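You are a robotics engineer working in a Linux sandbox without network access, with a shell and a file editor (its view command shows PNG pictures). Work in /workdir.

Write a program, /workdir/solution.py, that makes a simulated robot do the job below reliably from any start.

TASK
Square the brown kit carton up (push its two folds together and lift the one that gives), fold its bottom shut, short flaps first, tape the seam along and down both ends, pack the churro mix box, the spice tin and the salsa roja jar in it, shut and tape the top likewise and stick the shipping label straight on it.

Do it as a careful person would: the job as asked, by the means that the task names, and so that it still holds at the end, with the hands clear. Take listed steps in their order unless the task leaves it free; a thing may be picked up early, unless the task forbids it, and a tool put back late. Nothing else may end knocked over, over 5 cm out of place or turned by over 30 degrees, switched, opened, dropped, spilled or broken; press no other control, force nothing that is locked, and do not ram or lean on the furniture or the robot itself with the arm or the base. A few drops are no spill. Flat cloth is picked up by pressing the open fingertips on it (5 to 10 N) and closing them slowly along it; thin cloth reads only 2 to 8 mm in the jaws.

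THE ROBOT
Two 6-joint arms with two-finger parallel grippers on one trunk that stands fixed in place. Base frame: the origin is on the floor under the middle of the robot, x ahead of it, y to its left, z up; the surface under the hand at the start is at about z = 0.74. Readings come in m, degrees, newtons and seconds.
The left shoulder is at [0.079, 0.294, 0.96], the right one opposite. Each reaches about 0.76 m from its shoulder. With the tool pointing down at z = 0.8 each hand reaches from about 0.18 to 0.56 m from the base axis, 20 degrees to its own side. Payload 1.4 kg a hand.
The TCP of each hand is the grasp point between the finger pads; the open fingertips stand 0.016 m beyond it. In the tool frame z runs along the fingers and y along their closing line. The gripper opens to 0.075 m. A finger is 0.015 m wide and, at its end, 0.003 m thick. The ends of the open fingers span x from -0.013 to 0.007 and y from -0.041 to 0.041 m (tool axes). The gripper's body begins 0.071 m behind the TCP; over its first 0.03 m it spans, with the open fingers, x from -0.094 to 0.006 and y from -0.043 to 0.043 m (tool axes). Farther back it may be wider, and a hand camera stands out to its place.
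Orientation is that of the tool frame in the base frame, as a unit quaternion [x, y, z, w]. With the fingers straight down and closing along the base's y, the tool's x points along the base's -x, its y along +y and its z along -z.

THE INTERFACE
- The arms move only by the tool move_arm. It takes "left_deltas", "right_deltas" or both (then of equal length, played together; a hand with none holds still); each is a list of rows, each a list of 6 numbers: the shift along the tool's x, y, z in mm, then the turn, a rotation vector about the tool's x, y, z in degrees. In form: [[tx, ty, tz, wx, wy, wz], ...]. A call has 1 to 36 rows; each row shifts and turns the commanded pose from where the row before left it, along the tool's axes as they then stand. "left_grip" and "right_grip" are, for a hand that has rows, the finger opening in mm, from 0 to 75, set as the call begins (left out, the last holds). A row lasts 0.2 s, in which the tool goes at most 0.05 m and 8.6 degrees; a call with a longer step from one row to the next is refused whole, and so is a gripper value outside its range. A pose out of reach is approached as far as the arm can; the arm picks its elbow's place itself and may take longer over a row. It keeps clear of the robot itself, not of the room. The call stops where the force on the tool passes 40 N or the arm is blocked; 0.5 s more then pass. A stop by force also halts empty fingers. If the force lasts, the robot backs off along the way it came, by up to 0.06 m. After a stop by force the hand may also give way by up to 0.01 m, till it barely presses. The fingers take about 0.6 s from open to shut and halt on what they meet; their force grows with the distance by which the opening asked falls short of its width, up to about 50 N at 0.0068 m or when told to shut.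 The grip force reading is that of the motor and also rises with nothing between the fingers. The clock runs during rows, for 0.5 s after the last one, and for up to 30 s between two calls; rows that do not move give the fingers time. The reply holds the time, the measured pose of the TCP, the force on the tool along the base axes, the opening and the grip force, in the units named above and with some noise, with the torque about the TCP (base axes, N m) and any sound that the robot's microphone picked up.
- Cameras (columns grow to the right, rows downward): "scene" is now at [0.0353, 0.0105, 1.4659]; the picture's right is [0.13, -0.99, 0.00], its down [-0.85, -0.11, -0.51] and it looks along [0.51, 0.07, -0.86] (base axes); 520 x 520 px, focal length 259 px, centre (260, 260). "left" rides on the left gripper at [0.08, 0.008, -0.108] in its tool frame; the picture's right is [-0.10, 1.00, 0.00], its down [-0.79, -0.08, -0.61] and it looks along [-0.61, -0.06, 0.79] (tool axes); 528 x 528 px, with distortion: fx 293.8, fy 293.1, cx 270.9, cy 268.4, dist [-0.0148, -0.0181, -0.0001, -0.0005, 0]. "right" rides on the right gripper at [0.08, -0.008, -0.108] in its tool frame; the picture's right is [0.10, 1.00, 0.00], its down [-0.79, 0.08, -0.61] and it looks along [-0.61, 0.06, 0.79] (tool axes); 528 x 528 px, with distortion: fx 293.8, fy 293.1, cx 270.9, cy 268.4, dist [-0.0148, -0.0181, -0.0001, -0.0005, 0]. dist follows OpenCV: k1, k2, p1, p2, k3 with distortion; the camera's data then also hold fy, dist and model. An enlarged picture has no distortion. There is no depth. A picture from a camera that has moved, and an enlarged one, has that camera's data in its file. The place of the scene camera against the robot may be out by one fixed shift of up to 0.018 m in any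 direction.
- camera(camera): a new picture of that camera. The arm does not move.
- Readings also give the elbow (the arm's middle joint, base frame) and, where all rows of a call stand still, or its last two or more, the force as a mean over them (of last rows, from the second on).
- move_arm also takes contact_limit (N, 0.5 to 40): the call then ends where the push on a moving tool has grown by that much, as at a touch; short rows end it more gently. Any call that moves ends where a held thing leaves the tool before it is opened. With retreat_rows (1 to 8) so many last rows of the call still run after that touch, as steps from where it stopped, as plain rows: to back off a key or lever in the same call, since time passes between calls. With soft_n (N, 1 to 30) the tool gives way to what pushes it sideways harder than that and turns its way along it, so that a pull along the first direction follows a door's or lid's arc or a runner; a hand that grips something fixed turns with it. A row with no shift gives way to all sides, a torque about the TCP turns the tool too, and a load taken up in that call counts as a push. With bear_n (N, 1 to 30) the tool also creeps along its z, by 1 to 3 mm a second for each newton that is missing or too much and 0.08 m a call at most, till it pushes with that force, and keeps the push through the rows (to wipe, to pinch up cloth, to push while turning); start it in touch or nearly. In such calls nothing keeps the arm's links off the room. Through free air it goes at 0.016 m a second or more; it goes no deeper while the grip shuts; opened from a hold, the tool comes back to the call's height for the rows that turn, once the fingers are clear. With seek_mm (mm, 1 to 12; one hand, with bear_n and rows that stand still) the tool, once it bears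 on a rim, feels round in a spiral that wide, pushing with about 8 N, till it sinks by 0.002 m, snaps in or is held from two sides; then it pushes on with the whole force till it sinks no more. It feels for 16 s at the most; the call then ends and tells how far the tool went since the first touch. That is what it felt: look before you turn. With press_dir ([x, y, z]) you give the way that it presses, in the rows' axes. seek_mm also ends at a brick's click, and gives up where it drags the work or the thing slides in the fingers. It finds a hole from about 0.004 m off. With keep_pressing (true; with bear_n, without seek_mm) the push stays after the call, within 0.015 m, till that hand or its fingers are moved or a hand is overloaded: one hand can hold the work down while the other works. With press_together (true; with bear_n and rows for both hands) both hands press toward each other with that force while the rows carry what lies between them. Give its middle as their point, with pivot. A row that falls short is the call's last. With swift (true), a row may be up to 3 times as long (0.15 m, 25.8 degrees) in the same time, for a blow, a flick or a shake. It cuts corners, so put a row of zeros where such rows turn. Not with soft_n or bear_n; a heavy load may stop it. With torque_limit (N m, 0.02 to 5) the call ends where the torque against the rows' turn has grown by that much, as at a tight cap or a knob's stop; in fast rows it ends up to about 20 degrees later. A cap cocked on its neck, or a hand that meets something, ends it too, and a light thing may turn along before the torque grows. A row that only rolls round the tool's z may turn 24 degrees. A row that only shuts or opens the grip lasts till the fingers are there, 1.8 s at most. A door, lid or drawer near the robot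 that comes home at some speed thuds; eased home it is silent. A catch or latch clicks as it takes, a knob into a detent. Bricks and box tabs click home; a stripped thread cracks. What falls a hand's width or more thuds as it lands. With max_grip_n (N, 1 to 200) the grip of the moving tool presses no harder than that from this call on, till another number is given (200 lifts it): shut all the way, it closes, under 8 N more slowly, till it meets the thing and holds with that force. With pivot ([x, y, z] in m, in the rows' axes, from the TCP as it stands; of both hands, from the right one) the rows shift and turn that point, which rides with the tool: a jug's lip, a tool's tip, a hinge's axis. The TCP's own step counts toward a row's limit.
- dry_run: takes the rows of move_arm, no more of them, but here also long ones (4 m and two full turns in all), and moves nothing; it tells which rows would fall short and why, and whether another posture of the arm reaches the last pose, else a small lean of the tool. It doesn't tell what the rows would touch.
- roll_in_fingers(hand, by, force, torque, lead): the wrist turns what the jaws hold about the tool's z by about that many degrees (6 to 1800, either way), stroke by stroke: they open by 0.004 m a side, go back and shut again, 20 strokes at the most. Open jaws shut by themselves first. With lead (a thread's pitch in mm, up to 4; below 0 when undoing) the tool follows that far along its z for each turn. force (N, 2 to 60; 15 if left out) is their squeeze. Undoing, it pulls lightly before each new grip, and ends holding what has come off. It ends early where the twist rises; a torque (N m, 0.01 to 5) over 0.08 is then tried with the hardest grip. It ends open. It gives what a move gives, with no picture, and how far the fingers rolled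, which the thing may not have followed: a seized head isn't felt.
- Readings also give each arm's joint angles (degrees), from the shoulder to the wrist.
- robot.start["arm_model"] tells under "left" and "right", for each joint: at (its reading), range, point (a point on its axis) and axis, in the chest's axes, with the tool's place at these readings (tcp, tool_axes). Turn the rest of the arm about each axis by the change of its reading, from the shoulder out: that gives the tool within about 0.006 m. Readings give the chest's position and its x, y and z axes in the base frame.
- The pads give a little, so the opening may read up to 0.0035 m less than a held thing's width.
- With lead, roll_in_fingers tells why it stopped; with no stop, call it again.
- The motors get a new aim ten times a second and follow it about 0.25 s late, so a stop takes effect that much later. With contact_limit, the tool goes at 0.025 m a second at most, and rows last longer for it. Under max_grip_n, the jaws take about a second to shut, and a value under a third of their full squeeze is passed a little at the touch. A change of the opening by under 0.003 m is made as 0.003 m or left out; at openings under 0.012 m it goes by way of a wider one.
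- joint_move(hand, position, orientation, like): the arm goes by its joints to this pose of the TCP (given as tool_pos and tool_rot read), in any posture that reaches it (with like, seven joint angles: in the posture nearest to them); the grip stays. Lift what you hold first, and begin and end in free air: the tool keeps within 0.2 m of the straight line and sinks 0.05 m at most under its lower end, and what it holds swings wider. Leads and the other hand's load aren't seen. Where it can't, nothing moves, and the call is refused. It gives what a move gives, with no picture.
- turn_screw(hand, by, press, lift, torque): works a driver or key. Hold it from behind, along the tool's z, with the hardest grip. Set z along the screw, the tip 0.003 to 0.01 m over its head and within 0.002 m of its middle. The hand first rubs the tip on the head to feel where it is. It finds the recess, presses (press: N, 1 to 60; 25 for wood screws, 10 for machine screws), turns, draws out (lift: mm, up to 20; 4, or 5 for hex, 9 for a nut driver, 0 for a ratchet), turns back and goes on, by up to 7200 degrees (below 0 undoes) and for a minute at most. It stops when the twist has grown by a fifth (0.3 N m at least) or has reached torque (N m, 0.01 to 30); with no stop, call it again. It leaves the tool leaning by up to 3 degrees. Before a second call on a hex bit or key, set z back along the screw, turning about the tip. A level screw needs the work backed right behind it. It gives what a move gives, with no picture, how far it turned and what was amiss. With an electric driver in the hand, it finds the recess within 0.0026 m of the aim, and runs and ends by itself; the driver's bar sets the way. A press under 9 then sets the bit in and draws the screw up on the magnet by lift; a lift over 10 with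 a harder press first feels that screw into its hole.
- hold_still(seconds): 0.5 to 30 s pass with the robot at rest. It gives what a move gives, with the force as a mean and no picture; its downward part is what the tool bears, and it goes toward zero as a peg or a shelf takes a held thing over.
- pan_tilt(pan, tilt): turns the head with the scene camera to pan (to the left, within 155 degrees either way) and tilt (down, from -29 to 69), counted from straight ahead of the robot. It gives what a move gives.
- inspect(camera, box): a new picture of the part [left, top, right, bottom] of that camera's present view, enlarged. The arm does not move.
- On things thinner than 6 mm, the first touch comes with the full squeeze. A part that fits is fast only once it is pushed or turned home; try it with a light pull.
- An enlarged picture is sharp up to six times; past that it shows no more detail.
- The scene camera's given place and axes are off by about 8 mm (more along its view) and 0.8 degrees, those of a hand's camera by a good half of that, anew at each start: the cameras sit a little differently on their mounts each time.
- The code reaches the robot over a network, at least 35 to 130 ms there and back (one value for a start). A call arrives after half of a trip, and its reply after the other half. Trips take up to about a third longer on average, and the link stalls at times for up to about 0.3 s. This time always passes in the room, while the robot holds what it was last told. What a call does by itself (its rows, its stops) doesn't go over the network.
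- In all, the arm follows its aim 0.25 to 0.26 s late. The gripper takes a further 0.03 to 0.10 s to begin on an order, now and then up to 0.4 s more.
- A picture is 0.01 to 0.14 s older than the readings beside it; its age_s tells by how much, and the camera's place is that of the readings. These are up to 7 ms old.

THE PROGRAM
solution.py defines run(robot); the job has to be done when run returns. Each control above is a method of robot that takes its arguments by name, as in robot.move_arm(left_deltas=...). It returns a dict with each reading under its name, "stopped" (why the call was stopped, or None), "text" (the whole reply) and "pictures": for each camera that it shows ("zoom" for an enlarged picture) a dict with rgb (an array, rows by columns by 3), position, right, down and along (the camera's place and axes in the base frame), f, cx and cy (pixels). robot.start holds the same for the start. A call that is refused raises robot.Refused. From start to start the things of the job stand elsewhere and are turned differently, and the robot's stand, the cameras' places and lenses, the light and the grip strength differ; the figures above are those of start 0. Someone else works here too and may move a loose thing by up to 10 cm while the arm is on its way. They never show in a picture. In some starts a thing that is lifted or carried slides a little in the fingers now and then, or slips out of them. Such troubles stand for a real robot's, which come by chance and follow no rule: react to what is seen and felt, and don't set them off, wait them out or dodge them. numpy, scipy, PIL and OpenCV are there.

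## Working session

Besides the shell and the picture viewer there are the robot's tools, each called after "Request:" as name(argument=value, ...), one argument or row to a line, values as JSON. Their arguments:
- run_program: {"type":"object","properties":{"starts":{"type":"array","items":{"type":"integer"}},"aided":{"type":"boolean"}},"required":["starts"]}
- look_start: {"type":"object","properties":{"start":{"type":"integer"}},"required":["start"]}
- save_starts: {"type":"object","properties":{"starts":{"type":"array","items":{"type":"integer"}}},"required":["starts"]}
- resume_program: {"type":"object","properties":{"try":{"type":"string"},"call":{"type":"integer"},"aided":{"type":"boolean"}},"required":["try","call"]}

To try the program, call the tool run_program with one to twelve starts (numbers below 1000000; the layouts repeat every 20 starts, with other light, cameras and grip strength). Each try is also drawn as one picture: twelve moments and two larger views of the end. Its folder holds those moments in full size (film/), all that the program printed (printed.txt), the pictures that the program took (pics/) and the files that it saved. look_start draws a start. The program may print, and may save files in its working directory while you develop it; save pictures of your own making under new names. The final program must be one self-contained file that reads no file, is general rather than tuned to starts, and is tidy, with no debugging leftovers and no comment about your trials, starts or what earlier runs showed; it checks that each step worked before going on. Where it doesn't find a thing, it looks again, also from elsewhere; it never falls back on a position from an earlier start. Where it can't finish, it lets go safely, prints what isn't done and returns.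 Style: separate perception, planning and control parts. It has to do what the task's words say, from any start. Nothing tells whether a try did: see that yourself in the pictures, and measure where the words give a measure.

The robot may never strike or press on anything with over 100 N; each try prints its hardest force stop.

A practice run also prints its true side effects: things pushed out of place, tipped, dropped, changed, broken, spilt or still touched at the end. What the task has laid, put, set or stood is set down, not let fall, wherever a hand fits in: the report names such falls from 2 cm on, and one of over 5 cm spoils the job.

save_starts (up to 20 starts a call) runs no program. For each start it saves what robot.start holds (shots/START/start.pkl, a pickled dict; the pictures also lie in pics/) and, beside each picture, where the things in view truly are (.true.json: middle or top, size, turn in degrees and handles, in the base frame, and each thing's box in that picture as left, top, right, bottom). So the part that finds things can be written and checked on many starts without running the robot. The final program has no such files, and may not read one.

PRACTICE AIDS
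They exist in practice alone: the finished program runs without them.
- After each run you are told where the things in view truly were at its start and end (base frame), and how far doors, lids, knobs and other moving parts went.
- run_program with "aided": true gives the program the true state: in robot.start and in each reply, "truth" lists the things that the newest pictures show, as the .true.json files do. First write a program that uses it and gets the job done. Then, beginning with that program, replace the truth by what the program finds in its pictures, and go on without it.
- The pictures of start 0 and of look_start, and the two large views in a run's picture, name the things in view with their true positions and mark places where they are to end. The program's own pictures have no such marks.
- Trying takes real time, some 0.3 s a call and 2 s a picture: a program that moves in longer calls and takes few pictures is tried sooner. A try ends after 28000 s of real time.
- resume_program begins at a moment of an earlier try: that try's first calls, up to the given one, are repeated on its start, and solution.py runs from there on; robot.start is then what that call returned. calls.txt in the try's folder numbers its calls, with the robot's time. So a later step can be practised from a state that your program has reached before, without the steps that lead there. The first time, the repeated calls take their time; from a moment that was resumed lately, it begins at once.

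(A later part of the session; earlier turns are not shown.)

```bash
cd /workdir; cat src/80_job.py
```

```text
# ======================================================================================
# Control: the steps of the job
# ======================================================================================

def in_step(steps):
    """From a list of aims for both hands to a list for each hand."""
    return {hand: [step[hand] for step in steps] for hand in HANDS}


def effort(goals, start, turning=1 / 300):
    """A cost for carrying a thing from its start to each goal."""
    turns = wrap(np.degrees(np.arctan2(goals[:, 1, 0], goals[:, 0, 0])) - azimuth(start[:3, 0]))
    return 2 * np.linalg.norm(goals[:, :3, 3] - start[:3, 3], axis=1) + turning * np.abs(turns)


class Job(Bench):
    def __init__(self, robot):
        super().__init__(robot)
        self.places = None
        self.creased = False  # whether the upper short flaps stay level

    def fixtures(self):
        return self.room.without("carton", GUN, *GOODS)

    # ---- making room ----

    def parking(self, name, swept):
        """Places for one of the goods outside the swept part; best are those that will do until it is packed."""
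        start, packing = self.poses[name], Carton(self.places.packing, ON_BOTTOM)
        goals = free_places(name, start[:2, 3], self.table, self.room.without(name, "table"), swept)
        costs = effort(goals, start) - 4 * goals[:, 1, 3] + 2 * (self.places.late.room(name, goals) < .012)
        best = np.argsort(costs)[:400]
        goals, costs = goals[best], costs[best]
        if len(goals):
            solids = self.room.without(name, "carton") + sheets(packing.faces())
            picks = packing_picks(name, goals, *plan_packing_grasps(packing, name, []), solids).max((1, 2))
            costs = costs - np.clip(picks, -.5, 1.2)
        return goals, costs

    def clear(self, swept):
        """Moves the goods out of the swept part of the table, in whichever order works, and the gun if need be."""
        failure = None
        for name in 2 * sorted(set(GOODS) - set(self.packed), key=lambda name: -self.poses[name][1, 3]):
            if swept.room(name, self.poses[name]) < .004:
                try:
                    plan_transfer(name, self.poses[name], *self.parking(name, swept), self.room.without(name))
                except Failure as error:
                    failure = error
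                    continue
                self.carry(name, lambda: self.parking(name, swept))
        if any(swept.room(name, self.poses[name]) < -.012 for name in set(GOODS) - set(self.packed)):
            raise failure or Failure("the goods are in the way")
        if swept.hits(GUN, self.poses[GUN]):
            self.move_gun(swept)

    def handiness(self, poses):
        """The merit of taking the gun with the grasp for taping, at each of these poses."""
        solids = self.room.without(GUN, "carton") + sheets(Carton(self.places.taping, ON_FLAPS).faces())
        return handling(RIGHT, poses, TAPING_GRASP[None], solids)[:, 0]

    def move_gun(self, swept):
        """Lays the gun clear of the swept part, and handy for taping if it can."""
        def choose():
            goals = free_places(GUN, self.poses[GUN][:2, 3], self.table, self.room.without(GUN, "table"), swept, .35)
            handy, room = self.handiness(goals), self.places.late.room(GUN, goals)
            return goals, effort(goals, self.poses[GUN]) + 1.5 * (handy < .4) - np.clip(handy, -2, .8) / 2 - 15 * np.minimum(room, .02)

        self.carry(GUN, choose, [RIGHT])

    def stage_gun(self):
        for _ in range(2):
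            if self.handiness(self.poses[GUN][None])[0] < .15:
                self.move_gun(Swept(cartons=[self.carton, Carton(self.places.taping, ON_FLAPS)]))

    def return_gun(self):
        """Lays the gun where it was taken from, by way of another place if no one grasp suits both."""
        def choose():
            shifts = np.array(list(itertools.product((-.012, 0, .012), (-.012, 0, .012), (-6, 0, 6))))
            goals = [resting(GUN, *(place_of(home) + shift)) for shift in shifts]
            stops = free_places(GUN, home[:2, 3], self.table, self.room.without(GUN, "table"), Swept(), .15)
            return np.array([*goals, *stops]), np.r_[np.abs(shifts) @ [15, 15, .03], 4 + 5 * effort(stops, home)]

        home = self.homes.get(GUN)
        for _ in range(4):
            if home is None or all(gap(self.poses[GUN] @ pose(point), home @ pose(point))[0] < .03 for point in (0 * X, ROLL)):
                return
            self.carry(GUN, choose, [RIGHT])
        raise Failure("the tape gun is not back in its place")

    # ---- squaring ----

    def slide_flat(self, goal):
        """Draws the flat carton to the goal under the right hand's fingertips."""
        rig = self.rig
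        self.rest(LEFT)
        poses = planned(*plan_sliding(self.carton, goal, self.room.without("carton")), "reach the flat carton")
        force = 6 * (.4 * unit(poses[-1][:3, 3] - poses[0][:3, 3]) - Z)
        rig.travel({RIGHT: shifted(poses[0], .03 * Z)}, {RIGHT: OPEN})
        self.expect_carton()
        rig.stroke({RIGHT: [poses[0], Aim(poses[0], -6 * Z), *(Aim(T, force) for T in poses[1:]),
                            poses[-1], shifted(poses[-1], .03 * Z)]}, speed=.08)
        self.note_carton(goal)
        self.rest(RIGHT)
        self.see_carton()

    def square_up(self):
        """Makes room, brings the flat carton within reach of both hands and squares it."""
        if self.carton.corner > 70:
            return
        if self.places is None or self.carton.off(self.places.flat) > .03 < self.carton.off(self.places.squaring):
            self.places = Places(self.carton.but(corner=FLAT), self.table, self.fixtures(), self.room.solids[GUN])
        places = self.places
        self.clear(places.early)
        for slides in range(4):
            (styles, score), = plan_squaring([self.carton.place], self.table, self.room.without("carton"))
            if score > places.squaring_score - .4 * (1 + slides) and self.carton.off(places.squaring) < .025 + .01 * slides:
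                return self.square(styles)
            self.slide_flat(Carton(places.squaring, corner=FLAT))
        raise Failure("the flat carton does not come to its place")

    def break_open(self, styles):
        """Feels for the table beside both folds, pushes these together and lifts the right one."""
        rig, carton = self.rig, self.carton
        floors = dict.fromkeys(HANDS, 0.)

        def on_floor(*steps):
            return in_step([{hand: Aim(shifted(aim.T, floors[hand] * Z), aim.force, aim.at) for hand, aim in step.items()} for step in steps])

        rig.travel({hand: aim.T for hand, aim in skidding(carton, styles, .02, .04).items()}, {LEFT: 0, RIGHT: SKID})
        self.expect_carton()
        for _ in range(2):
            rig.stroke(on_floor(skidding(carton, styles, .02, 0, 0, 2.5)), speed=.08)
            floors = {hand: np.clip(floors[hand] - rig.lag(hand)[2], -.012, .012) for hand in HANDS}
        steps = [skidding(carton, styles, 0, 0, push, 2.5) for push in (0, 5, 8, 13)]
        for step, up, push in zip(steps[2:], (.04, .05), (8, 13)):
            step[RIGHT] = fold_aim(carton, RIGHT, styles[RIGHT], .257, up, (-push, 0))
        rig.stroke(on_floor(*steps), speed=.04)

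    def square(self, styles):
        """Raises the right fold and bends the corners past square until they stay so."""
        rig, carton = self.rig, self.carton
        if carton.corner < 12:
            self.break_open(styles)
        else:
            rig.travel({hand: aim.T for hand, aim in raising(carton, styles, carton.corner, 0, .02).items()}, {LEFT: 0, RIGHT: SKID})
            rig.stroke(in_step([raising(carton, styles, carton.corner, 0)]), speed=.06)
        rig.stroke(in_step([raising(carton, styles, max(corner, carton.corner), push) for corner, push in ((35, 13), (50, 9))]), speed=.06)
        if np.linalg.norm(np.subtract(*(apply(rig.tool(hand), FOLD_TIPS[hand]) for hand in HANDS))) > .35:
            raise Failure("the carton did not open")
        rig.stroke(in_step([raising(carton, styles, *step) for step in ((70, 5), (90, 3), (112, 3), (130, 3))]), speed=.08)
        rig.pause(5)
        steps = [raising(carton, styles, corner, 0, .018) for corner in (115, 95, 70)]
        self.note_carton(Carton(carton.place))
        rig.stroke(in_step(steps + [{hand: backed(aim.T, .04) for hand, aim in steps[-1].items()}]), speed=.15)
        self.see_carton(*self.other_states())
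        if self.carton.corner < 70:
            raise Failure("the carton does not stay square")

    # ---- turning ----

    def turn(self, goal, angle):
        """Takes the carton by its ends, rolls it about its length and sets it down at the goal."""
        rig, start = self.rig, self.carton
        poses, lengthwise, width = planned(*plan_turning(start, goal, angle, self.room.without("carton")), "turn the carton")
        weight = CARTON_WEIGHT + sum(WEIGHTS[name] for name in self.packed)

        def aims(k, off=0., push=0., lift=0.):
            return {hand: Aim(shifted(poses[hand][k], -SIDE[hand] * off * lengthwise[k]), SIDE[hand] * push * lengthwise[k] + lift * Z)
                    for hand in HANDS}

        rig.travel({hand: aim.T for hand, aim in aims(0, .025).items()}, {LEFT: width, RIGHT: 0})
        self.expect_carton()
        rig.stroke(in_step([aims(0), aims(0, 0, SQUEEZE)]), speed=.06)
        if abs((rig.lag(LEFT) - rig.lag(RIGHT)) @ lengthwise[0]) > .025:
            raise Failure("the hands did not meet the carton's ends")
        rig.stroke(in_step([aims(k, 0, SQUEEZE, weight / 2) for k in range(1, len(lengthwise) - 1)] + [aims(-1, 0, SQUEEZE)]), speed=.1)
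        self.note_carton(goal)
        rig.stroke(in_step([aims(-1), aims(-1, .03)]), speed=.08)
        self.see_carton(*[start.but(place=goal.place)] * bool(angle))
        if self.carton.stance != goal.stance:
            raise Failure("the carton did not turn")

    def shift(self, place, within=.02):
        if self.carton.off(place) > within:
            self.turn(self.carton.but(place=place), 0)

    def stand_up(self):
        """Stands the squared carton on one end at the taping place."""
        if self.carton.stance == LYING:
            self.square_up()
            goal = Carton(self.places.taping, ON_FLAPS)
            self.turn(goal, plan_standing(self.carton, goal, self.room.without("carton")))

    def turn_over(self):
        """Stands the carton on its taped bottom, in two quarter turns."""
        goal = Carton(self.places.packing, ON_BOTTOM)
        if self.carton.stance == ON_FLAPS:
            self.clear(self.places.turning_over_sweep(self.carton, self.fixtures(), self.room.solids[GUN]))
            self.turn(*planned(*plan_turning_over(self.carton, goal, self.room.without("carton")), "turn the carton over"))
        if self.carton.stance == LYING:
            self.turn(goal, 90 if self.carton.base else -90)
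        self.shift(goal.place, .035)

    # ---- folding and taping ----

    def fold(self, hand, poses, pushes, force, backing, widths=None, finger=0):
        """Folds a flap from its first touch on with the force that it takes; `backing` aims the other hand against that."""
        rig, before = self.rig, [(poses[0], 0., pushes[0], 0)]
        for k in range(1, len(poses)):
            steps = before + [(poses[k], force, pushes[k], k)]
            rig.stroke({hand: [Aim(T, f * (push - .15 * Z), fingertip(widths[n], finger) if finger else fingertip()) for T, f, push, n in steps],
                        OTHER[hand]: [backing(-f * push * [1, 1, 0]) for _, f, push, _ in steps]},
                       speed=.1, openings={hand: widths[k]} if finger else None)
            if rig.lag(hand) @ pushes[k] > .028:
                raise Failure("a flap does not give")
            force, before = np.clip(force + .8 * rig.lacking(hand, pushes[k]), 3, 12), []
        return force

    def fold_short_flaps(self):
        """Creases the short flaps one after the other, then bends both past level until they stay level."""
        rig = self.rig
        deepest, seconds = (134, 24) if self.packed else (140, 10)
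        poses, pushes = planned(*plan_short_flaps(self.carton.but(short=0), deepest, self.room.without("carton")), "fold the short flaps")
        rig.travel({LEFT: poses[LEFT][0], RIGHT: poses[RIGHT][2]}, dict.fromkeys(HANDS, FOLDING_GAP))
        self.expect_carton()
        self.note_carton(self.carton.but(short=60))
        forces = {RIGHT: self.fold(RIGHT, poses[RIGHT][3:7], pushes[RIGHT][3:7], 4.5, lambda level: Aim(poses[LEFT][1], level))}

        def holding(level):
            return Aim(poses[RIGHT][6], level + max(.9 * forces[RIGHT] - level @ pushes[RIGHT][6], 0) / pushes[RIGHT][6][2] * Z)

        rig.stroke({LEFT: [poses[LEFT][1], poses[LEFT][2]], RIGHT: [holding(0 * Z)]})
        forces[LEFT] = self.fold(LEFT, poses[LEFT][3:7], pushes[LEFT][3:7], forces[RIGHT], holding)
        forces = np.full(2, np.mean(list(forces.values())))
        for k in (7, 8, 9, 9):
            rig.stroke({hand: [Aim(poses[hand][k], force * pushes[hand][k])] for hand, force in zip(HANDS, forces)}, speed=.1)
            forces = np.clip(forces + [.8 * rig.lacking(hand, pushes[hand][k]) for hand in HANDS], 2, 9)
            forces = np.clip(forces, forces.mean() - .6, forces.mean() + .6)
        rig.pause(seconds)
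        self.creased = max(rig.lag(hand) @ pushes[hand][9] for hand in HANDS) < .012
        rig.stroke({hand: [*poses[hand][[8, 7, 6, 4]], shifted(poses[hand][4], .04 * Z)] for hand in HANDS}, speed=.15)
        if not self.creased:
            raise Failure("the short flaps did not go down far enough")
        self.note_carton(self.carton.but(short=90))
        self.see_carton()

    def shut_long_flaps(self):
        """Folds the far long flap, then the near one; the left hand stays on both of them."""
        rig = self.rig
        (far, far_pushes), grip, (near, near_pushes) = planned(*plan_long_flaps(self.carton, self.room.without("carton")),
                                                                "fold the long flaps")
        half_shut = self.carton.long[1] > 25
        rig.travel({LEFT: shifted(grip, .055 * Z), RIGHT: far[0]}, {LEFT: NEAR_FLAP[0, 2], RIGHT: 0})
        self.expect_carton()
        if half_shut:
            rig.stroke({RIGHT: [*far[1:], Aim(far[-1], -20 * Z)]}, speed=.1)
            rig.stroke({LEFT: near[1:-1]}, speed=.1)
            rig.stroke({LEFT: near[-1:]}, openings={LEFT: NEAR_FLAP[-1, 2]})
        else:
            rig.stroke({LEFT: [grip]})
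            rig.grip({LEFT: .001}, max_grip_n=200)
            force = self.fold(RIGHT, far[1:], far_pushes[1:], 6.5, lambda level: Aim(grip, level - 5 * Z))
            rig.stroke({LEFT: [grip], RIGHT: [Aim(far[-1], -20 * Z)]})
            rig.grip({LEFT: NEAR_FLAP[0, 2]})
            finger = np.sign(near[0][:3, 1] @ -near_pushes[0])
            self.fold(LEFT, near, near_pushes, force, lambda level: Aim(far[-1], .75 * level - 20 * Z), NEAR_FLAP[:, 2], finger)
        rig.stroke({LEFT: [Aim(near[-1], -17 * Z)], RIGHT: [backed(far[-1], .05)]}, speed=.1)
        if rig.lag(LEFT)[2] < -.012:
            raise Failure("the long flaps do not lie flat")
        self.note_carton(self.carton.but(short=90, long=90))

    def take_gun(self):
        for _ in range(3):
            self.stage_gun()
            try:
                if self.take(RIGHT, GUN, TAPING_GRASP):
                    return
            except Stopped:
                self.rig.loads[RIGHT] = None
            self.find(GUN)
        raise Failure("the tape gun could not be picked up")

    def tape(self):
        """Runs one strip up the right wall, along the seam and down the left wall, and cuts it; true if it took."""
        rig = self.rig
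        self.see_carton()
        roller, brink = Roller(rig, self.carton), END + BEND + .012
        rig.travel({RIGHT: roller.aim(-TAIL, FIRST_WALL, .035).T})
        for _ in range(3):
            roller.sight()
            roller.glide((-TAIL, FIRST_WALL, .012))
            if roller.stick(-TAIL, -brink, FIRST_WALL):
                break
            roller.glide((-brink, FIRST_WALL, .02), (-TAIL, FIRST_WALL, .035))
        else:
            raise Failure("the tape did not take on the right wall")
        roller.glide((-brink, FIRST_WALL), (-END - BEND, 110, .008), (-END - BEND / 2, 106, .012), (-END + .016, 100, .012))
        roller.bear(-END + .016, 100, rolling=False)
        roller.bear(-.065, 95)
        roller.bear(-.02, 92)
        self.lift_left()
        ran = [roller.bear(along, elevation) for along, elevation in ((.02, 68), (.06, 40), (END - .014, LAST_WALL))]
        roller.glide((END - .014, LAST_WALL), (END + BEND / 2, LAST_WALL, .012), (brink, LAST_WALL, .012))
        hold = planned(*plan_taping(self.carton, self.room.without("carton")), "hold the carton against the roller")
        rig.travel({LEFT: shifted(hold, .03 * Z)}, {LEFT: 0})
        rig.stroke({LEFT: [hold, Aim(hold, -16 * Z)]})
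        stuck = roller.stick(brink, TAIL, LAST_WALL)
        roller.glide((TAIL, LAST_WALL), (TAIL + .01, LAST_WALL, .008))
        self.lift_left()
        roller.glide((TAIL + .015, 40, .008), (TAIL + .015, 65, .02), (TAIL + .015, 65, .05))
        return any(ran) and stuck

    def lift_left(self):
        hold = self.rig.aims[LEFT].T
        self.rig.stroke({LEFT: [hold, shifted(hold, .04 * Z)]}, speed=.15)
        self.rest(LEFT)

    def seal(self):
        """Folds the upper end shut, short flaps first, and tapes it."""
        self.shift(self.places.taping)
        self.stage_gun()
        if not self.creased:
            self.fold_short_flaps()
            self.shift(self.places.taping, .03)
        self.shut_long_flaps()
        self.take_gun()
        taped = self.tape()
        self.put(RIGHT, self.poses[GUN])
        self.see_carton(self.carton.but(long=50))
        if not taped or self.carton.long.min() < 80:
            raise Failure("the tape does not hold the flaps")
        self.creased = False

    # ---- packing and labelling ----

    def pick_for_packing(self, name, beside):
        """Picks one of the goods up with a grasp that leaves room in the carton, after laying it handier if need be."""
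        grips, rooms = plan_packing_grasps(self.carton, name, beside)

        def handier():
            goals = free_places(name, self.poses[name][:2, 3], self.table, self.room.without(name, "table"), Swept(cartons=[self.carton]))
            goals = goals[np.argsort(effort(goals, self.poses[name]) - 4 * goals[:, 1, 3])[:600]]
            picks = packing_picks(name, goals, grips, rooms, self.room.without(name)).max((1, 2))
            return goals[picks > -9], effort(goals[picks > -9], self.poses[name]) - picks[picks > -9]

        for _ in range(4):
            scores = packing_picks(name, self.poses[name][None], grips, rooms, self.room.without(name))[0]
            side, k = np.unravel_index(scores.argmax(), scores.shape)
            if scores.max() <= -9:
                self.carry(name, handier)
            elif self.take(LEFT, name, symmetries(name)[side] @ grips[k]):
                self.rig.loads[LEFT].T = self.rig.loads[LEFT].T @ symmetries(name)[side]
                return grips[k]
            else:
                self.find(name)
        raise Failure(f"the {name} could not be picked up")

    def pack(self, name):
        """Sets one of the goods down on the carton's floor."""
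        rig = self.rig
        if name in self.packed:
            return
        self.shift(self.places.packing, .04)
        self.rest(RIGHT)
        beside = [s for other, T in self.packed.items() for s in thing_solids(other, self.carton.ground @ T)]
        grip = self.pick_for_packing(name, beside)
        self.see_carton()
        way = plan_packing_way(self.carton, name, grip, beside)
        rig.travel({LEFT: way[-1]})
        self.expect_carton()
        for level, legs in ((5, way[5:4:-1]), (2, way[4:1:-1]), (0, way[1::-1])):
            rig.stroke({LEFT: legs}, speed=.09)
            if rig.lag(LEFT)[2] < -.018:
                rig.stroke({LEFT: way[level + 1:]})
                raise Failure(f"the {name} does not go down into the carton")
        if not rig.holds(LEFT):
            raise Failure(f"the {name} has slipped out of the fingers")
        self.packed[name] = resting_in(name, inv(self.carton.ground) @ rig.tool(LEFT) @ rig.loads[LEFT].T)
        rig.loads[LEFT] = None
        rig.grip({LEFT: gripped_width(name) + .012}, max_grip_n=200)
        rig.stroke({LEFT: way[1:]}, speed=.15)

    def stick_label(self):
        """Takes the label by its overhang, lays it along the seam and presses it on."""
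        rig = self.rig

        def plan(carton):
            return plan_label(self.poses[LABEL], carton, self.room.without(LABEL, "carton"))

        if plan(self.carton)[1] < .35:
            self.shift(max(self.places.labelling, key=lambda place: plan(self.carton.but(place=place))[1]))
        self.rest(RIGHT)
        if not self.confirm(LABEL, [rig.view("scene", apply(self.poses[LABEL], CORNERS * .11))], self.poses[LABEL]):
            self.find(LABEL)
        pinch, held, spot, laying, taps = planned(*plan(self.carton), "stick the label on")
        rig.travel({LEFT: backed(self.poses[LABEL] @ pinch, .045)}, {LEFT: PINCH_GAP})
        pinch = self.poses[LABEL] @ pinch
        rig.settle(LEFT)
        rig.stroke({LEFT: [pinch]}, speed=.08)
        rig.grip({LEFT: 0}, wait=.6)
        del self.room.solids[LABEL]
        rig.stroke({LEFT: [shifted(pinch, .015 * Z), shifted(pinch, .07 * Z)]}, speed=.06)
        rig.loads[LEFT] = Load(LABEL, held)
        rig.travel({LEFT: laying[0]})
        rig.stroke({LEFT: laying[1:]}, speed=.05)
        rig.loads[LEFT] = None
        rig.travel({RIGHT: shifted(taps[0], .03 * Z)}, {RIGHT: .04})
        rig.stroke({RIGHT: [taps[0], Aim(taps[0], -TAPPING * Z)]}, speed=.08)
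        rig.grip({LEFT: .008})
        away = shifted(laying[-1], -.03 * spot[:3, 1])
        rig.stroke({LEFT: [away, shifted(away, .04 * Z)]}, speed=.05)
        self.rest(LEFT)
        for width in (.056, .016):
            rig.stroke({RIGHT: [shifted(rig.aims[RIGHT].T, .012 * Z)]}, openings={RIGHT: width})
            rig.stroke({RIGHT: [aim for T in taps for aim in (shifted(T, .01 * Z), T, Aim(T, -TAPPING * Z), Aim(T, -TAPPING * Z), shifted(T, .01 * Z))]})
            taps = taps[::-1]
        rig.stroke({RIGHT: [shifted(taps[0], .05 * Z)]})

    # ---- the whole job ----

    def other_states(self):
        """What else the carton may look like after a step that went amiss."""
        carton = self.carton
        if carton.stance == LYING and carton.loose:
            return [carton.but(corner=corner) for corner in (FLAT, 25, 45, 65, 90)]
        if carton.stance == LYING:
            return [Carton(carton.place, ON_BOTTOM), Carton(carton.place, ON_FLAPS, short=90, long=90)]
        return [carton.but(short=short, long=long) for short, long in ((0, 0), (60, 0), (90, 0), (90, (50, 0)), (90, 50), (90, 90))]

    def recover(self):
        self.let_go()
        if self.places:
            self.see_carton(*self.other_states())
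        for name in sorted(self.lost):
            self.find(name)

    def attempt(self, step, *arguments):
        """Does a step, with a fresh look and a new beginning where it fails."""
        for left in (3, 2, 1, 0):
            try:
                if left < 3:
                    self.recover()
                return step(*arguments)
            except Failure:
                if not left:
                    raise

    def steps(self):
        return [("finding the things", self.survey), ("squaring the carton", self.square_up),
                ("standing it bottom up", self.stand_up), ("shutting and taping its bottom", self.seal),
                ("turning it over", self.turn_over), *((f"packing the {name}", self.pack, name) for name in GOODS),
                ("shutting and taping its top", self.seal), ("sticking the label on", self.stick_label),
                ("putting the tape gun back", self.return_gun)]
```

```bash
cd /workdir; cat src/58_places.py src/60_rig.py src/90_run.py
```

```text
# ======================================================================================
# Planning: where on the table each part of the job is done
# ======================================================================================

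def turning_sweep(start, goal, angle, solids, gun):
    """What a turn sweeps over; it keeps off the gun if it can."""
    plan, score = plan_turning(start, goal, angle, solids + gun)
    poses, lengthwise, width = plan if score > .2 else plan_turning(start, goal, angle, solids)[0]
    strokes = [(hand, [shifted(T, -SIDE[hand] * off * along) for T, along in zip(poses[hand], lengthwise) for off in (0, .03)],
                width * (hand == LEFT)) for hand in HANDS]
    return Swept(strokes, [start, goal])


def plan_standing(lying, goal, solids):
    """The angle by which to roll the squared carton onto one of its ends."""
    return max((-90, 90), key=lambda angle: plan_turning(lying, goal, angle, solids)[1] - angle / 300)


class Places:
    """The carton's places for squaring, taping, packing and labelling, and what is swept over before and after taping."""

    def __init__(self, flat, table, solids, gun):
        front, self.flat = table[0], flat.place
        self.taping = np.array([max(.425, front + .105), -.165, -82])
        self.labelling = [self.taping, self.taping + [0, -.035, 17], self.taping + [0, -.06, 0], self.taping + [0, .08, 0]]
        packings = [(x, y, -88) for y in (-.035, -.06) for x in (.4, .38, .36) for x in [max(x, front + .1)]]
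        self.packing = np.array(max(packings, key=lambda place: min(
            clearance(surface_points(Carton(place, ON_BOTTOM).faces()), 0, solids[1:]), .055)))

        def ranked(places, obstacles, cost):
            plans = [(score - 1.5 * flat.off(place) - .1 * (flat.off(place) > 0) - cost, np.array(place), styles, score)
                     for place, (styles, score) in zip(places, plan_squaring(places, table, obstacles))]
            return sorted(plans, key=lambda plan: -plan[0])

        grid = itertools.product(np.arange(.34, .51, .03), np.arange(-.14, .05, .03), (-100, -90, -80))
        plans = ranked([flat.place, *grid], solids, .4)
        plans += ranked([plan[1] for plan in plans[:16]], solids + gun, 0)
        rank, self.squaring, styles, self.squaring_score = max(plans, key=lambda plan: plan[0])
        if rank < -3:
            raise Failure("there is no place to square the carton")
        lying, standing = Carton(self.squaring), Carton(self.taping, ON_FLAPS)
        self.early = Swept([(hand, poses, 0) for hand, poses in squaring_strokes(flat.but(place=self.squaring), styles).items()],
                           [flat.but(place=place) for place in np.linspace(flat.place, self.squaring, 5)])
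        self.early += turning_sweep(lying, standing, plan_standing(lying, standing, solids), solids, gun)
        self.late = self.turning_over_sweep(standing, solids, [])
        self.late += turning_sweep(Carton(self.packing, ON_BOTTOM), Carton(self.taping, ON_BOTTOM), 0, solids, [])

    def turning_over_sweep(self, standing, solids, gun):
        standing, packing = standing.but(short=90, long=90), Carton(self.packing, ON_BOTTOM)
        (lying, angle), _ = plan_turning_over(standing, packing, solids)
        return turning_sweep(standing, lying, angle, solids, gun) + turning_sweep(lying, packing, angle, solids, gun)


# ======================================================================================
# Control: the robot, moved in true (calibrated) poses
# ======================================================================================

ROW_TIME, ROW_SHIFT, ROW_TURN, ROWS_A_CALL = .2, .048, 8.2, 36


class Stopped(Failure):
    """The robot ended a move early."""


class Load:
    """What a hand carries: its name, its pose in the tool frame, its weight and where that acts."""

    def __init__(self, name, T, weight=0., middle=(0, 0, 0)):
        self.name, self.T, self.weight, self.middle = name, T, weight, apply(T, middle)


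class Rig:
    def __init__(self, robot, room):
        self.robot, self.room, self.calibration = robot, room, Calibration()
        self.reply, self.read_poses, self.readings, self.widths = {}, {}, {}, {}
        self.read(robot.start)
        self.commanded = dict(self.read_poses)
        self.aims = {hand: Aim(self.tool(hand)) for hand in HANDS}
        self.openings = dict(self.widths)
        self.loads = {hand: None for hand in HANDS}
        self.scene = robot.start["pictures"]["scene"]

    def read(self, reply):
        self.reply = reply
        for hand in HANDS:
            self.read_poses[hand] = pose(reply[hand + "_tool_pos"], Rotation.from_quat(reply[hand + "_tool_rot"]).as_matrix())
            self.readings[hand] = np.delete(reply[hand + "_joint angles"], 2)
            exact = inverse(hand, self.read_poses[hand])[0]
            if np.abs(exact - self.readings[hand]).max() < .5:
                self.readings[hand] = exact
            self.widths[hand] = reply[hand + "_gripper_width"]

    def angles(self, hand):
        return self.readings[hand] + self.calibration.offsets[hand]

    def tool(self, hand):
        return forward(hand, self.angles(hand))

    def balls(self, hand, width=None):
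        load = self.loads[hand]
        carried = thing_balls(load.name, load.T) if load else NO_BALLS
        return np.vstack([hand_balls(self.widths[hand] if width is None else width), carried])

    def body(self, hand):
        return arm_balls(hand, self.angles(hand), self.balls(hand))

    def recalibrate(self, calibration):
        self.calibration = calibration
        self.aims = {hand: Aim(self.tool(hand)) for hand in HANDS}

    def command_for(self, hand, q, aim=None):
        """The pose to command so that the arm comes to rest at the true angles q."""
        ahead = q - self.calibration.offsets[hand]
        if self.loads[hand]:
            ahead = ahead + give(hand, q, self.loads[hand].middle, self.loads[hand].weight * Z)
        if aim is not None and aim.force.any():
            ahead = ahead + give(hand, q, aim.at, aim.force)
        return forward(hand, np.clip(ahead, LIMITS[:, 0] + .5, LIMITS[:, 1] - .5))

    def send(self, commands, openings=None, **options):
        """Plays lists of commanded poses, one per row."""
        count = max(len(poses) for poses in commands.values())
        for first in range(0, count, ROWS_A_CALL):
            call = dict(options)
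            for hand, poses in commands.items():
                rows = []
                for k in range(first, min(count, first + ROWS_A_CALL)):
                    target = poses[min(k, len(poses) - 1)]
                    step = inv(self.commanded[hand]) @ target
                    rows.append(np.r_[1000 * step[:3, 3], rotation_vector(step[:3, :3])].tolist())
                    self.commanded[hand] = target
                call[hand + "_deltas"] = rows
                if first == 0 and hand in (openings or {}):
                    self.openings[hand] = openings[hand]
                    call[hand + "_grip"] = 1000 * float(openings[hand])
            self.read(self.robot.move_arm(**call))
            stop = self.reply["stopped"]
            if stop:
                self.commanded.update({hand: self.read_poses[hand] for hand in commands})
                if "held thing" in stop and not any(self.loads[hand] for hand in commands):
                    done = first + int(next((word for word in stop.split() if word.isdigit()), ROWS_A_CALL))
                    return self.send(self.paced({hand: poses[done:] or poses[-1:] for hand, poses in commands.items()}), **options)
                self.aims.update({hand: Aim(self.tool(hand)) for hand in commands})
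                raise Stopped(stop)

    def stroke(self, paths, speed=.12, turning=35, openings=None, wait=0., **options):
        """Takes the hands through their lists of aims or poses, in step and in straight lines."""
        paths = {hand: [a if isinstance(a, Aim) else Aim(a) for a in path] for hand, path in paths.items()}
        commands = {hand: [] for hand in paths}
        last, aims = dict(self.commanded), dict(self.aims)

        def command(hand, aim):
            q, margin = inverse(hand, aim.T)
            if margin < -15:
                raise Failure(f"a pose is out of the {hand} arm's reach")
            return self.command_for(hand, q, aim)

        for k in range(max(len(path) for path in paths.values())):
            goals = {hand: path[min(k, len(path) - 1)] for hand, path in paths.items()}
            ends = {hand: command(hand, aim) for hand, aim in goals.items()}
            spans = np.array([gap(last[hand], ends[hand]) for hand in paths]).max(0)
            count = max(1, int(np.ceil((spans / [speed, turning]).max() / ROW_TIME - .1)))
            for hand in paths:
                drift = inv(command(hand, aims[hand])) @ last[hand]
                for t in np.arange(1, count + 1) / count:
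                    commands[hand].append(command(hand, aims[hand].toward(goals[hand], t)) @ between(drift, np.eye(4), t))
            last.update(ends)
            aims.update(goals)
        self.aims = aims
        rest = round(wait / ROW_TIME)
        self.send(self.paced({hand: poses + poses[-1:] * rest for hand, poses in commands.items()}), openings, **options)

    def paced(self, commands, factor=1):
        """Splits the rows that are too long."""
        result = {hand: [] for hand in commands}
        last = dict(self.commanded)
        for poses in zip(*commands.values()):
            spans = np.array([gap(last[hand], T) for hand, T in zip(commands, poses)]).max(0)
            count = int((spans / [ROW_SHIFT, ROW_TURN]).max() / factor) + 1
            for hand, T in zip(commands, poses):
                result[hand] += [between(last[hand], T, (k + 1) / count) for k in range(count)]
                last[hand] = T
        return result

    def grip(self, openings, wait=.4, **options):
        self.send({hand: [self.commanded[hand]] * max(1, round(wait / ROW_TIME)) for hand in openings}, openings, **options)

    def pause(self, seconds):
        while seconds > .4:
            self.read(self.robot.hold_still(seconds=min(seconds, 30.)))
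            seconds -= 30

    def travel(self, goals, openings=None, ignoring=()):
        """Brings the hands to their poses through free air, together where they can."""
        openings = openings or {}
        solids = self.room.without(*ignoring)
        balls = {hand: self.balls(hand, max(self.widths[hand], openings.get(hand, 0))) for hand in HANDS}
        targets = {}
        for hand, T in goals.items():
            targets[hand], margin = inverse(hand, T)
            if margin < -3:
                raise Failure(f"a pose is out of the {hand} arm's reach")
        for order in itertools.permutations(goals):
            at, routes = {hand: self.angles(hand) for hand in HANDS}, {}
            try:
                for hand in order:
                    other = arm_balls(OTHER[hand], at[OTHER[hand]], balls[OTHER[hand]])
                    routes[hand] = find_route(hand, at[hand], targets[hand], balls[hand], solids, other)
                    at[hand] = targets[hand]
                break
            except Failure:
                if order[-1] == next(iter(goals)):
                    raise
        pace = 1 if any(self.loads[hand] for hand in goals) else 2
        rows = {hand: self.timed(hand, route, pace) for hand, route in routes.items()}
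        if len(rows) == 2:
            first, second = order
            for delay in range(len(rows[first]) + 1):
                timing = {first: rows[first], second: rows[second][:1] * delay + rows[second]}
                count = max(len(q) for q in timing.values())
                timing = {hand: np.array(q + q[-1:] * (count - len(q))) for hand, q in timing.items()}
                if apart(*(arm_balls(hand, timing[hand], balls[hand]) for hand in HANDS)).min() > .03:
                    break
            rows = timing
        commands = {hand: [self.command_for(hand, q) for q in angles[1:]] for hand, angles in rows.items()}
        self.aims.update({hand: Aim(T) for hand, T in goals.items()})
        self.send(self.paced(commands, pace), openings, **({"swift": True} if pace > 1 else {}))

    @staticmethod
    def timed(hand, route, pace):
        """The joint angles at each row of a route, slower around its corners."""
        rows = [route[0]]
        for a, b in zip(route, route[1:]):
            tools = forward(hand, np.linspace(a, b, 9))
            span = max((np.array(gap(p, q)) / [ROW_SHIFT, ROW_TURN]).max() for p, q in zip(tools, tools[1:])) * 8.3
            steps = np.ones(int(span / pace) + 1 + (pace > 1))
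            steps[[0, -1]] = 1 / pace
            rows += [a + (b - a) * t for t in np.cumsum(steps) / steps.sum()]
        return rows

    def settle(self, *hands, within=.002):
        """Moves hands that stand in free air by what they still lack to their aims."""
        commands = {}
        for hand in hands:
            lack = self.aims[hand].T @ inv(self.tool(hand))
            distance, angle = gap(self.aims[hand].T, self.tool(hand))
            if distance > within or angle > 1.5:
                commands[hand] = [lack @ self.commanded[hand]]
        if commands:
            self.send(self.paced(commands))

    def holds(self, hand):
        """Whether the jaws are still as far apart as their load keeps them."""
        load = self.loads[hand]
        return load is not None and (load.name == LABEL or abs(self.widths[hand] - gripped_width(load.name)) < .007)

    def idle(self, hand):
        return self.loads[hand] is None and not self.aims[hand].force.any()

    def lag(self, hand):
        """From where the aimed point of the tool is to where it should be."""
        aim = self.aims[hand]
        return apply(aim.T, aim.at) - apply(self.tool(hand), aim.at)

    def exerted(self, hand):
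        """The force that the aimed point of the tool exerts, judged by the yielding of the joints."""
        aim = self.aims[hand]
        return aim.force + np.linalg.solve(compliance(hand, self.angles(hand), aim.at), self.lag(hand))

    def heard(self, sound):
        return any(sound in line.partition("heard:")[2] for line in self.reply["text"].splitlines())

    def lacking(self, hand, push):
        """The force along the push that would take up the hand's lag in that direction."""
        return self.lag(hand) @ push / (push @ compliance(hand, self.angles(hand), self.aims[hand].at) @ push)

    def face_table(self):
        """Turns the head, where the scene camera rides on it, to the middle of the table."""
        if "head pan, tilt" in self.robot.start:
            self.read(self.robot.pan_tilt(pan=-15, tilt=57))
            self.scene = self.robot.camera(camera="scene")["pictures"]["scene"]

    def view(self, camera, around=None, bare=()):
        """A new view; the scene camera's is enlarged to the given points. What a bare hand holds is not masked."""
        if around is None:
            picture = self.robot.camera(camera=camera)["pictures"][camera]
        else:
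            whole = View("scene", self.scene, picture_pose(self.scene) @ self.calibration.errors["scene"])
            uv, size = whole.project(around), np.array(whole.rgb.shape[1::-1])
            low, high = np.clip(uv.min(0), 0, size - 60), np.clip(uv.max(0), 60, size)
            picture = self.robot.inspect(camera="scene", box=[int(c) for c in (*low, *high)])["pictures"]["zoom"]
        view = View(camera, picture, picture_pose(picture))
        view.readings = dict(self.readings)
        view.mount = view.T if camera == "scene" else inv(self.read_poses[camera]) @ view.T
        view.T = self.calibration.camera_pose(view)
        for hand in HANDS:
            view.hide(*(arm_balls(hand, self.angles(hand), hand_balls(self.widths[hand])) if hand in bare else self.body(hand)))
        if camera == "scene" and np.linalg.norm(view.T[:2, 3]) > .2:
            view.hide(np.linspace([0, 0, .6], [0, 0, 1.45], 30), np.full(30, .035))
            view.hide(np.array([[.03, y, 1.47] for y in (-.05, 0, .05)]), np.full(3, .06))
        return view


def run(robot):
    job = Job(robot)
    steps = job.steps()
    try:
        while steps:
            job.attempt(*steps[0][1:])
            steps.pop(0)
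    except (Failure, robot.Refused) as failure:
        print(f"Stopped because {failure}. Not done:", "; ".join(step[0] for step in steps))
    for ending in (job.let_go, job.return_gun, job.let_go):
        try:
            ending()
        except (Failure, robot.Refused) as failure:
            print(f"Could not tidy up: {failure}")
```

```bash
cd /workdir; cat src/70_bench.py src/20_things.py
```

```text
# ======================================================================================
# Control: keeping track of the things on the table, and carrying them
# ======================================================================================

SURE = .4  # the least fit at which a thing counts as seen
NEAR, FAR = (.02, .02, 8), (.12, .12, 30)


def planned(plan, score, what):
    if score <= -9:
        raise Failure(f"no way to {what}")
    return plan


class Bench:
    def __init__(self, robot):
        self.room = Room()
        self.rig = Rig(robot, self.room)
        self.table = None
        self.carton = None
        self.poses, self.homes = {}, {}
        self.packed = {}  # poses in the carton
        self.lost = set()

    def rest(self, *hands):
        goals = {hand: rest_pose(hand) for hand in hands if gap(self.rig.tool(hand), rest_pose(hand))[0] > .04}
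        if goals:
            self.rig.travel(goals)

    def idle_hands(self):
        return [hand for hand in HANDS if self.rig.idle(hand)]

    def overview(self):
        return [self.rig.view("scene", CORNERS * [.3, .24, .04] + [.5, y, TABLE + .04]) for y in (.25, -.17, -.6)]

    def survey(self):
        """Finds all things and calibrates the arms and cameras on them."""
        rig, room = self.rig, self.room
        room.solids["unknown"] = UNKNOWN
        rig.face_table()
        rig.travel({hand: rest_pose(hand) for hand in HANDS}, dict.fromkeys(HANDS, OPEN))
        views = self.overview()
        self.table, (carton, fit) = find_table(views), find_flat_carton(views)
        if fit < .15:
            raise Failure("the flat carton is not to be seen")
        carton = carton.place
        found = {name: find_thing(views, name, whereabouts(name, carton, self.table)) for name in SHAPES}
        looks = [look_poses(hand, apply(planar(*carton, TABLE), [.075 - .11 * SIDE[hand], 0, 0]), room.without(), 5)
                 for hand in HANDS]
        for poses in zip(*looks):
            rig.travel(dict(zip(HANDS, poses)))
            views += [rig.view(hand) for hand in HANDS]
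        calibration, carton, places, share = calibrate(views, carton, {n: p for n, (p, q) in found.items() if q > SURE})
        if share < .6:
            raise Failure("the cameras do not agree on the things' places")
        rig.recalibrate(calibration)
        self.table = find_table(views[:3])
        room.solids[LEAFLET] = leaflet_solids(find_leaflet(views[:3], carton)[0])
        self.note_carton(Carton(carton, corner=FLAT))
        self.poses = {}
        for name, place in places.items():
            self.confirm(name, views, resting(name, *place))
        for name in sorted(set(SHAPES) - set(self.poses)):
            self.find(name, whereabouts(name, carton, self.table), views)
        room.solids["feeder"] = [solid(self.poses[LABEL], FEEDER_SIZE, FEEDER_MIDDLE)]
        del room.solids["unknown"]

    def note(self, name, T):
        self.poses[name], self.room.solids[name] = T, thing_solids(name, T)
        self.lost.discard(name)

    def note_carton(self, carton):
        self.carton, self.room.solids["carton"] = carton, sheets(carton.faces())

    def sight_carton(self, *guesses):
        """The best fit of the carton in a new view, near the first guess or else far around all."""
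        views = [self.rig.view("scene", self.carton.T[:3, 3] + CORNERS * [.2, .25, .1])]
        fits = [fit_carton(views, guesses[0], NEAR)]
        if fits[0][1] < .5:
            fits += [fit_carton(views, guess, FAR) for guess in guesses]
        return max(fits, key=lambda found: found[1])

    def see_carton(self, *other_guesses):
        """Measures the carton, with the idle hands out of the way where they hide too much of it."""
        carton, fit = self.sight_carton(self.carton, *other_guesses)
        if fit < SURE and self.idle_hands():
            self.rest(*self.idle_hands())
            carton, fit = self.sight_carton(self.carton, *other_guesses)
        if fit > .22:
            self.note_carton(carton)
        return fit > .22

    def expect_carton(self):
        """Makes sure that the carton has stayed in its place while the hands came to it."""
        carton, fit = self.sight_carton(self.carton)
        if fit > SURE and carton.off(self.carton.place) > .016:
            self.note_carton(carton)
            raise Failure("the carton is not where it was")

    def confirm(self, name, views, T):
        """Whether the views show the thing about at this pose; if so, its true pose is noted."""
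        place, fit = fit_thing(views, name, place_of(T), (.012, .012, 8))
        if fit > SURE:
            self.note(name, resting(name, *place))
        return fit > SURE

    def find(self, name, where=None, views=()):
        """Looks for a thing with the scene camera, then with the idle hands from above."""
        rig, where = self.rig, where or on_table(self.table)
        others = [apply(T, ROLL * (other == GUN)) for other, T in self.poses.items()
                  if other != name and other in self.room.solids]

        def allowed(x, y):
            return np.all([where(x, y)] + [np.hypot(x - p[0], y - p[1]) > .035 for p in others], 0)

        if not views:
            self.rest(*self.idle_hands())
        views = list(views) or self.overview()
        lookouts = [(hand, np.array([self.table[0] + depth, SIDE[hand] * y, TABLE]))
                    for hand in sorted(self.idle_hands(), reverse=name == GUN)
                    for depth, y in ((.15, .15), (.25, .05), (.15, .35 if hand == LEFT else .5))]
        for hand, target in [(None, None)] + lookouts:
            if hand:
                self.rest(*set(self.idle_hands()) - {hand})
                rig.travel({hand: look_poses(hand, target, self.room.without(), 1)[0]})
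                views.append(rig.view(hand))
            place, fit = max((find_thing(some, name, allowed) for some in (views, views[-1:])), key=lambda found: found[1])
            if fit > SURE:
                return self.note(name, resting(name, *place))
        raise Failure(f"the {name} is not to be seen")

    def take(self, hand, name, grasp):
        """Picks a thing up; false if it is not where it was or is missed."""
        rig = self.rig
        rig.travel({hand: backed(self.poses[name] @ grasp, APPROACH)}, {hand: OPEN})
        if not self.confirm(name, [rig.view(hand)], self.poses[name]):
            return False
        at = self.poses[name] @ grasp
        rig.stroke({hand: [backed(at, .045), at]}, wait=.2)
        if gap(rig.tool(hand), at)[0] < .012:
            rig.grip({hand: 0}, max_grip_n=SQUEEZES[name])
            if abs(rig.widths[hand] - gripped_width(name)) < .006:
                del self.room.solids[name]
                self.homes.setdefault(name, self.poses[name])
                rig.loads[hand] = Load(name, inv(rig.tool(hand)) @ self.poses[name], WEIGHTS[name], ROLL * (name == GUN))
                rig.stroke({hand: [shifted(at, (.05 if name == GUN else .02) * Z)]})
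                return True
        rig.grip({hand: OPEN}, max_grip_n=200)
        rig.stroke({hand: [backed(at, APPROACH)]})
        return False

    def put(self, hand, goal):
        """Sets what the hand holds down at the goal and backs away."""
        rig, load = self.rig, self.rig.loads[hand]
        at = goal @ inv(load.T)
        rig.travel({hand: shifted(at, (.04 if load.name == GUN else .02) * Z)})
        rig.stroke({hand: [shifted(at, -.002 * Z)]}, speed=.08)
        if not rig.holds(hand):
            raise Failure(f"the {load.name} has slipped out of the fingers")
        rig.loads[hand] = None
        rig.stroke({hand: [at]})
        rig.grip({hand: OPEN}, max_grip_n=200)
        self.note(load.name, resting(load.name, *place_of(rig.tool(hand) @ load.T)))
        rig.stroke({hand: [backed(at, APPROACH)]}, speed=.2)
        if not self.confirm(load.name, [rig.view(hand)], self.poses[load.name]):
            self.find(load.name)

    def carry(self, name, choose, hands=HANDS):
        """Carries a thing to the best of the goals; choose() gives these and their costs."""
        for _ in range(3):
            hand, grasp, goal = plan_transfer(name, self.poses[name], *choose(), self.room.without(name), hands)
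            self.rest(*set(self.idle_hands()) - {hand})
            if self.take(hand, name, grasp):
                return self.put(hand, goal)
            self.find(name)
        raise Failure(f"the {name} could not be picked up")

    def back_off(self):
        """Draws the hands back from whatever they touch, each the way that gains it most room."""
        rig, solids = self.rig, self.room.without()
        for hand in HANDS:
            if rig.loads[hand] and not rig.holds(hand):
                self.lost.add(rig.loads[hand].name)
                rig.loads[hand] = None
            if not rig.loads[hand] and rig.openings[hand] < rig.widths[hand] - .0015:
                rig.grip({hand: min(rig.widths[hand] + .015, OPEN)}, max_grip_n=200)
        rig.stroke({hand: [rig.tool(hand)] for hand in HANDS})
        for _ in range(3):
            paths = {}
            for hand in HANDS:
                T = rig.tool(hand)
                ways = unit([Z, -T[:3, 2], Z - T[:3, 2], Z - T[:3, 2] + SIDE[hand] * Y - X])
                margin, room = ease(hand, np.array([T] + [shifted(T, .045 * way) for way in ways]), rig.balls(hand), solids)
                if room[0] < .025 and (margin[1:] > 0).any():
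                    paths[hand] = [shifted(T, .045 * ways[room[1:].argmax()])]
            if paths:
                rig.stroke(paths, speed=.08)

    def let_go(self):
        """Frees the hands, sets down what they hold and takes them to their rests."""
        self.back_off()
        for hand in HANDS:
            load = self.rig.loads[hand]
            if load and load.name != LABEL:
                self.put(hand, self.poses[load.name])
        self.rest(*HANDS)


# ======================================================================================
# The things of the job
# ======================================================================================

TABLE = .74

# Carton frame: origin in the middle, x along the seam, y toward the top flaps, z toward the back wall.
LENGTH, BREADTH, BOARD, FLAP = .22, .15, .0037, .075
LONG_HINGE, SHORT_HINGE = .0507, .047
END = LENGTH / 2 + BOARD
FLANK = BREADTH / 2 + BOARD
LID = LONG_HINGE + BOARD
WALLS = "front", "right", "back", "left"


def carton_panels(corner=90., folds=None):
    """Outer faces (n, 4, 3) of the four walls, then the flaps; folds maps (end, wall) to a flap's angle."""
    slant = BREADTH / 2 * np.array([cos(corner), 0, sin(corner)])
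    posts = [-LENGTH / 2 * X - slant, LENGTH / 2 * X - slant, LENGTH / 2 * X + slant, -LENGTH / 2 * X + slant]
    walls, flaps = [], []
    for k, wall in enumerate(WALLS):
        along = unit(posts[(k + 1) % 4] - posts[k])
        out = np.cross(Y, along)
        a, b = posts[k], posts[(k + 1) % 4]
        hinge = (SHORT_HINGE if k % 2 else LONG_HINGE) * Y
        walls.append(np.array([a - hinge, b - hinge, b + hinge, a + hinge]) + BOARD * out)
        a, b = a + .0035 * along, b - .0035 * along
        for end in (-1, 1):
            angle = (folds or {}).get((end, wall), 0)
            reach = FLAP * (end * Y * cos(angle) - out * sin(angle))
            face = BOARD * (out * cos(angle) + end * Y * sin(angle))
            flaps.append(np.array([a, b, b + reach, a + reach]) + end * hinge + face)
    return np.array(walls + flaps)


FLAT = 2.  # the corner angle of the carton as it is delivered
LYING, ON_FLAPS, ON_BOTTOM = "lying", "on its open flaps", "on its shut bottom"
SHORT, LONG = ("left", "right"), ("front", "back")


class Carton:
    """The carton on the table. Lying, its place is that of its front wall; standing, end 1 is whichever is up.

    short and long are the angles of the flaps at end 1, base is that of all flaps at the other end.
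    """

    def __init__(self, place, stance=LYING, corner=90., short=0., long=0., base=0.):
        self.place, self.stance, self.corner = np.array(place, float), stance, corner
        self.short, self.long = np.broadcast_to(short, 2), np.broadcast_to(long, 2)
        self.base = 90. if stance == ON_BOTTOM else base
        self.loose = self.base < 45 and self.long.min() < 45
        self.ground = planar(*place, TABLE)  # x along the seam, to the robot's right
        if stance == LYING:
            self.T = self.ground @ pose(BOARD * Z + BREADTH / 2 * np.array([cos(corner), 0, sin(corner)]))
        else:
            self.T = self.ground @ pose((LID if stance == ON_BOTTOM else LONG_HINGE + FLAP) * Z, rot(X, 90))
        self.lid = planar(*place, self.T[2, 3] + LONG_HINGE)

    def but(self, **changes):
        state = {name: getattr(self, name) for name in ("place", "stance", "corner", "short", "long", "base")}
        return Carton(**{**state, **changes})

    def faces(self):
        folds = {(1, wall): angle for wall, angle in zip(SHORT + LONG, (*self.short, *self.long))}
        folds.update({(-1, wall): self.base for wall in WALLS})
        return apply(self.T, carton_panels(self.corner, folds))

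    def off(self, place):
        """How far it is from a place; a degree counts as two millimetres."""
        return np.linalg.norm((self.place - place) * [1, 1, .002])


def block(size, middle=(0, 0, 0)):
    """The faces of a box."""
    faces = [(0, 1, 3, 2), (4, 5, 7, 6), (0, 1, 5, 4), (2, 3, 7, 6), (0, 2, 6, 4), (1, 3, 7, 5)]
    return (CORNERS * size / 2 + middle)[np.array(faces)]


def drum(radius, height, middle=(0, 0, 0), sides=16):
    """An upright cylinder made of rectangles."""
    rim = np.array([radius * heading(360 * k / sides) for k in range(sides)]) + middle
    a, b, up = rim, np.roll(rim, -1, 0), height / 2 * Z
    lid = np.stack([a, b, np.roll(a, sides // 2, 0), np.roll(b, sides // 2, 0)], 1)[:sides // 2] + up
    return np.concatenate([np.stack([a - up, b - up, b + up, a + up], 1), lid])


BOX, TIN, JAR, GUN, LABEL, LEAFLET = "churro mix box", "spice tin", "salsa roja jar", "tape gun", "label", "leaflet"
GOODS = {BOX: np.array([.105, .052, .038]), TIN: np.array([.08, .05, .032]), JAR: np.array([.054, .054, .041])}

# Gun frame: origin in the middle of the handle, x toward the roller, y toward the roll's side.
ROLLER, ROLLER_RADIUS = np.array([.235, -.035, 0]), .012
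ROLL, ROLL_RADIUS = np.array([.132, .026, 0]), .055
HUB, HUB_RADIUS = ROLL + .025 * Z, .036  # the red disc in the roll

# Label frame: y along the long side; the end at -y overhangs the feeder.
LABEL_SIZE = np.array([.076, .114, 0])
FEEDER_SIZE, FEEDER_MIDDLE = np.array([.12, .118, .075]), np.array([0, .026, -.0375])

LEAFLET_SIZE, LEAFLET_LEAN = (.42, .3), 15

# What each thing looks like (faces in its own frame), and the height of that frame when it rests.
SHAPES = {
    BOX: (block(GOODS[BOX] - .0015), TABLE + .019),
    TIN: (block(GOODS[TIN] - [.002, .002, .005]), TABLE + .016),
    JAR: (drum(.0265, .037, .001 * Z), TABLE + .0205),
    GUN: (np.concatenate([block(np.array([.128, .021, .03]), .007 * X), drum(ROLL_RADIUS, .046, ROLL)]), TABLE + .029),
    LABEL: (block(LABEL_SIZE)[4:5], TABLE + .075),
}


def resting(name, x, y, yaw):
    return planar(x, y, yaw, SHAPES[name][1])


def place_of(T):
    return np.array([T[0, 3], T[1, 3], azimuth(T[:3, 0])])


def gripped_width(name):
    return (.022 if name == GUN else GOODS[name][1]) - .001
```

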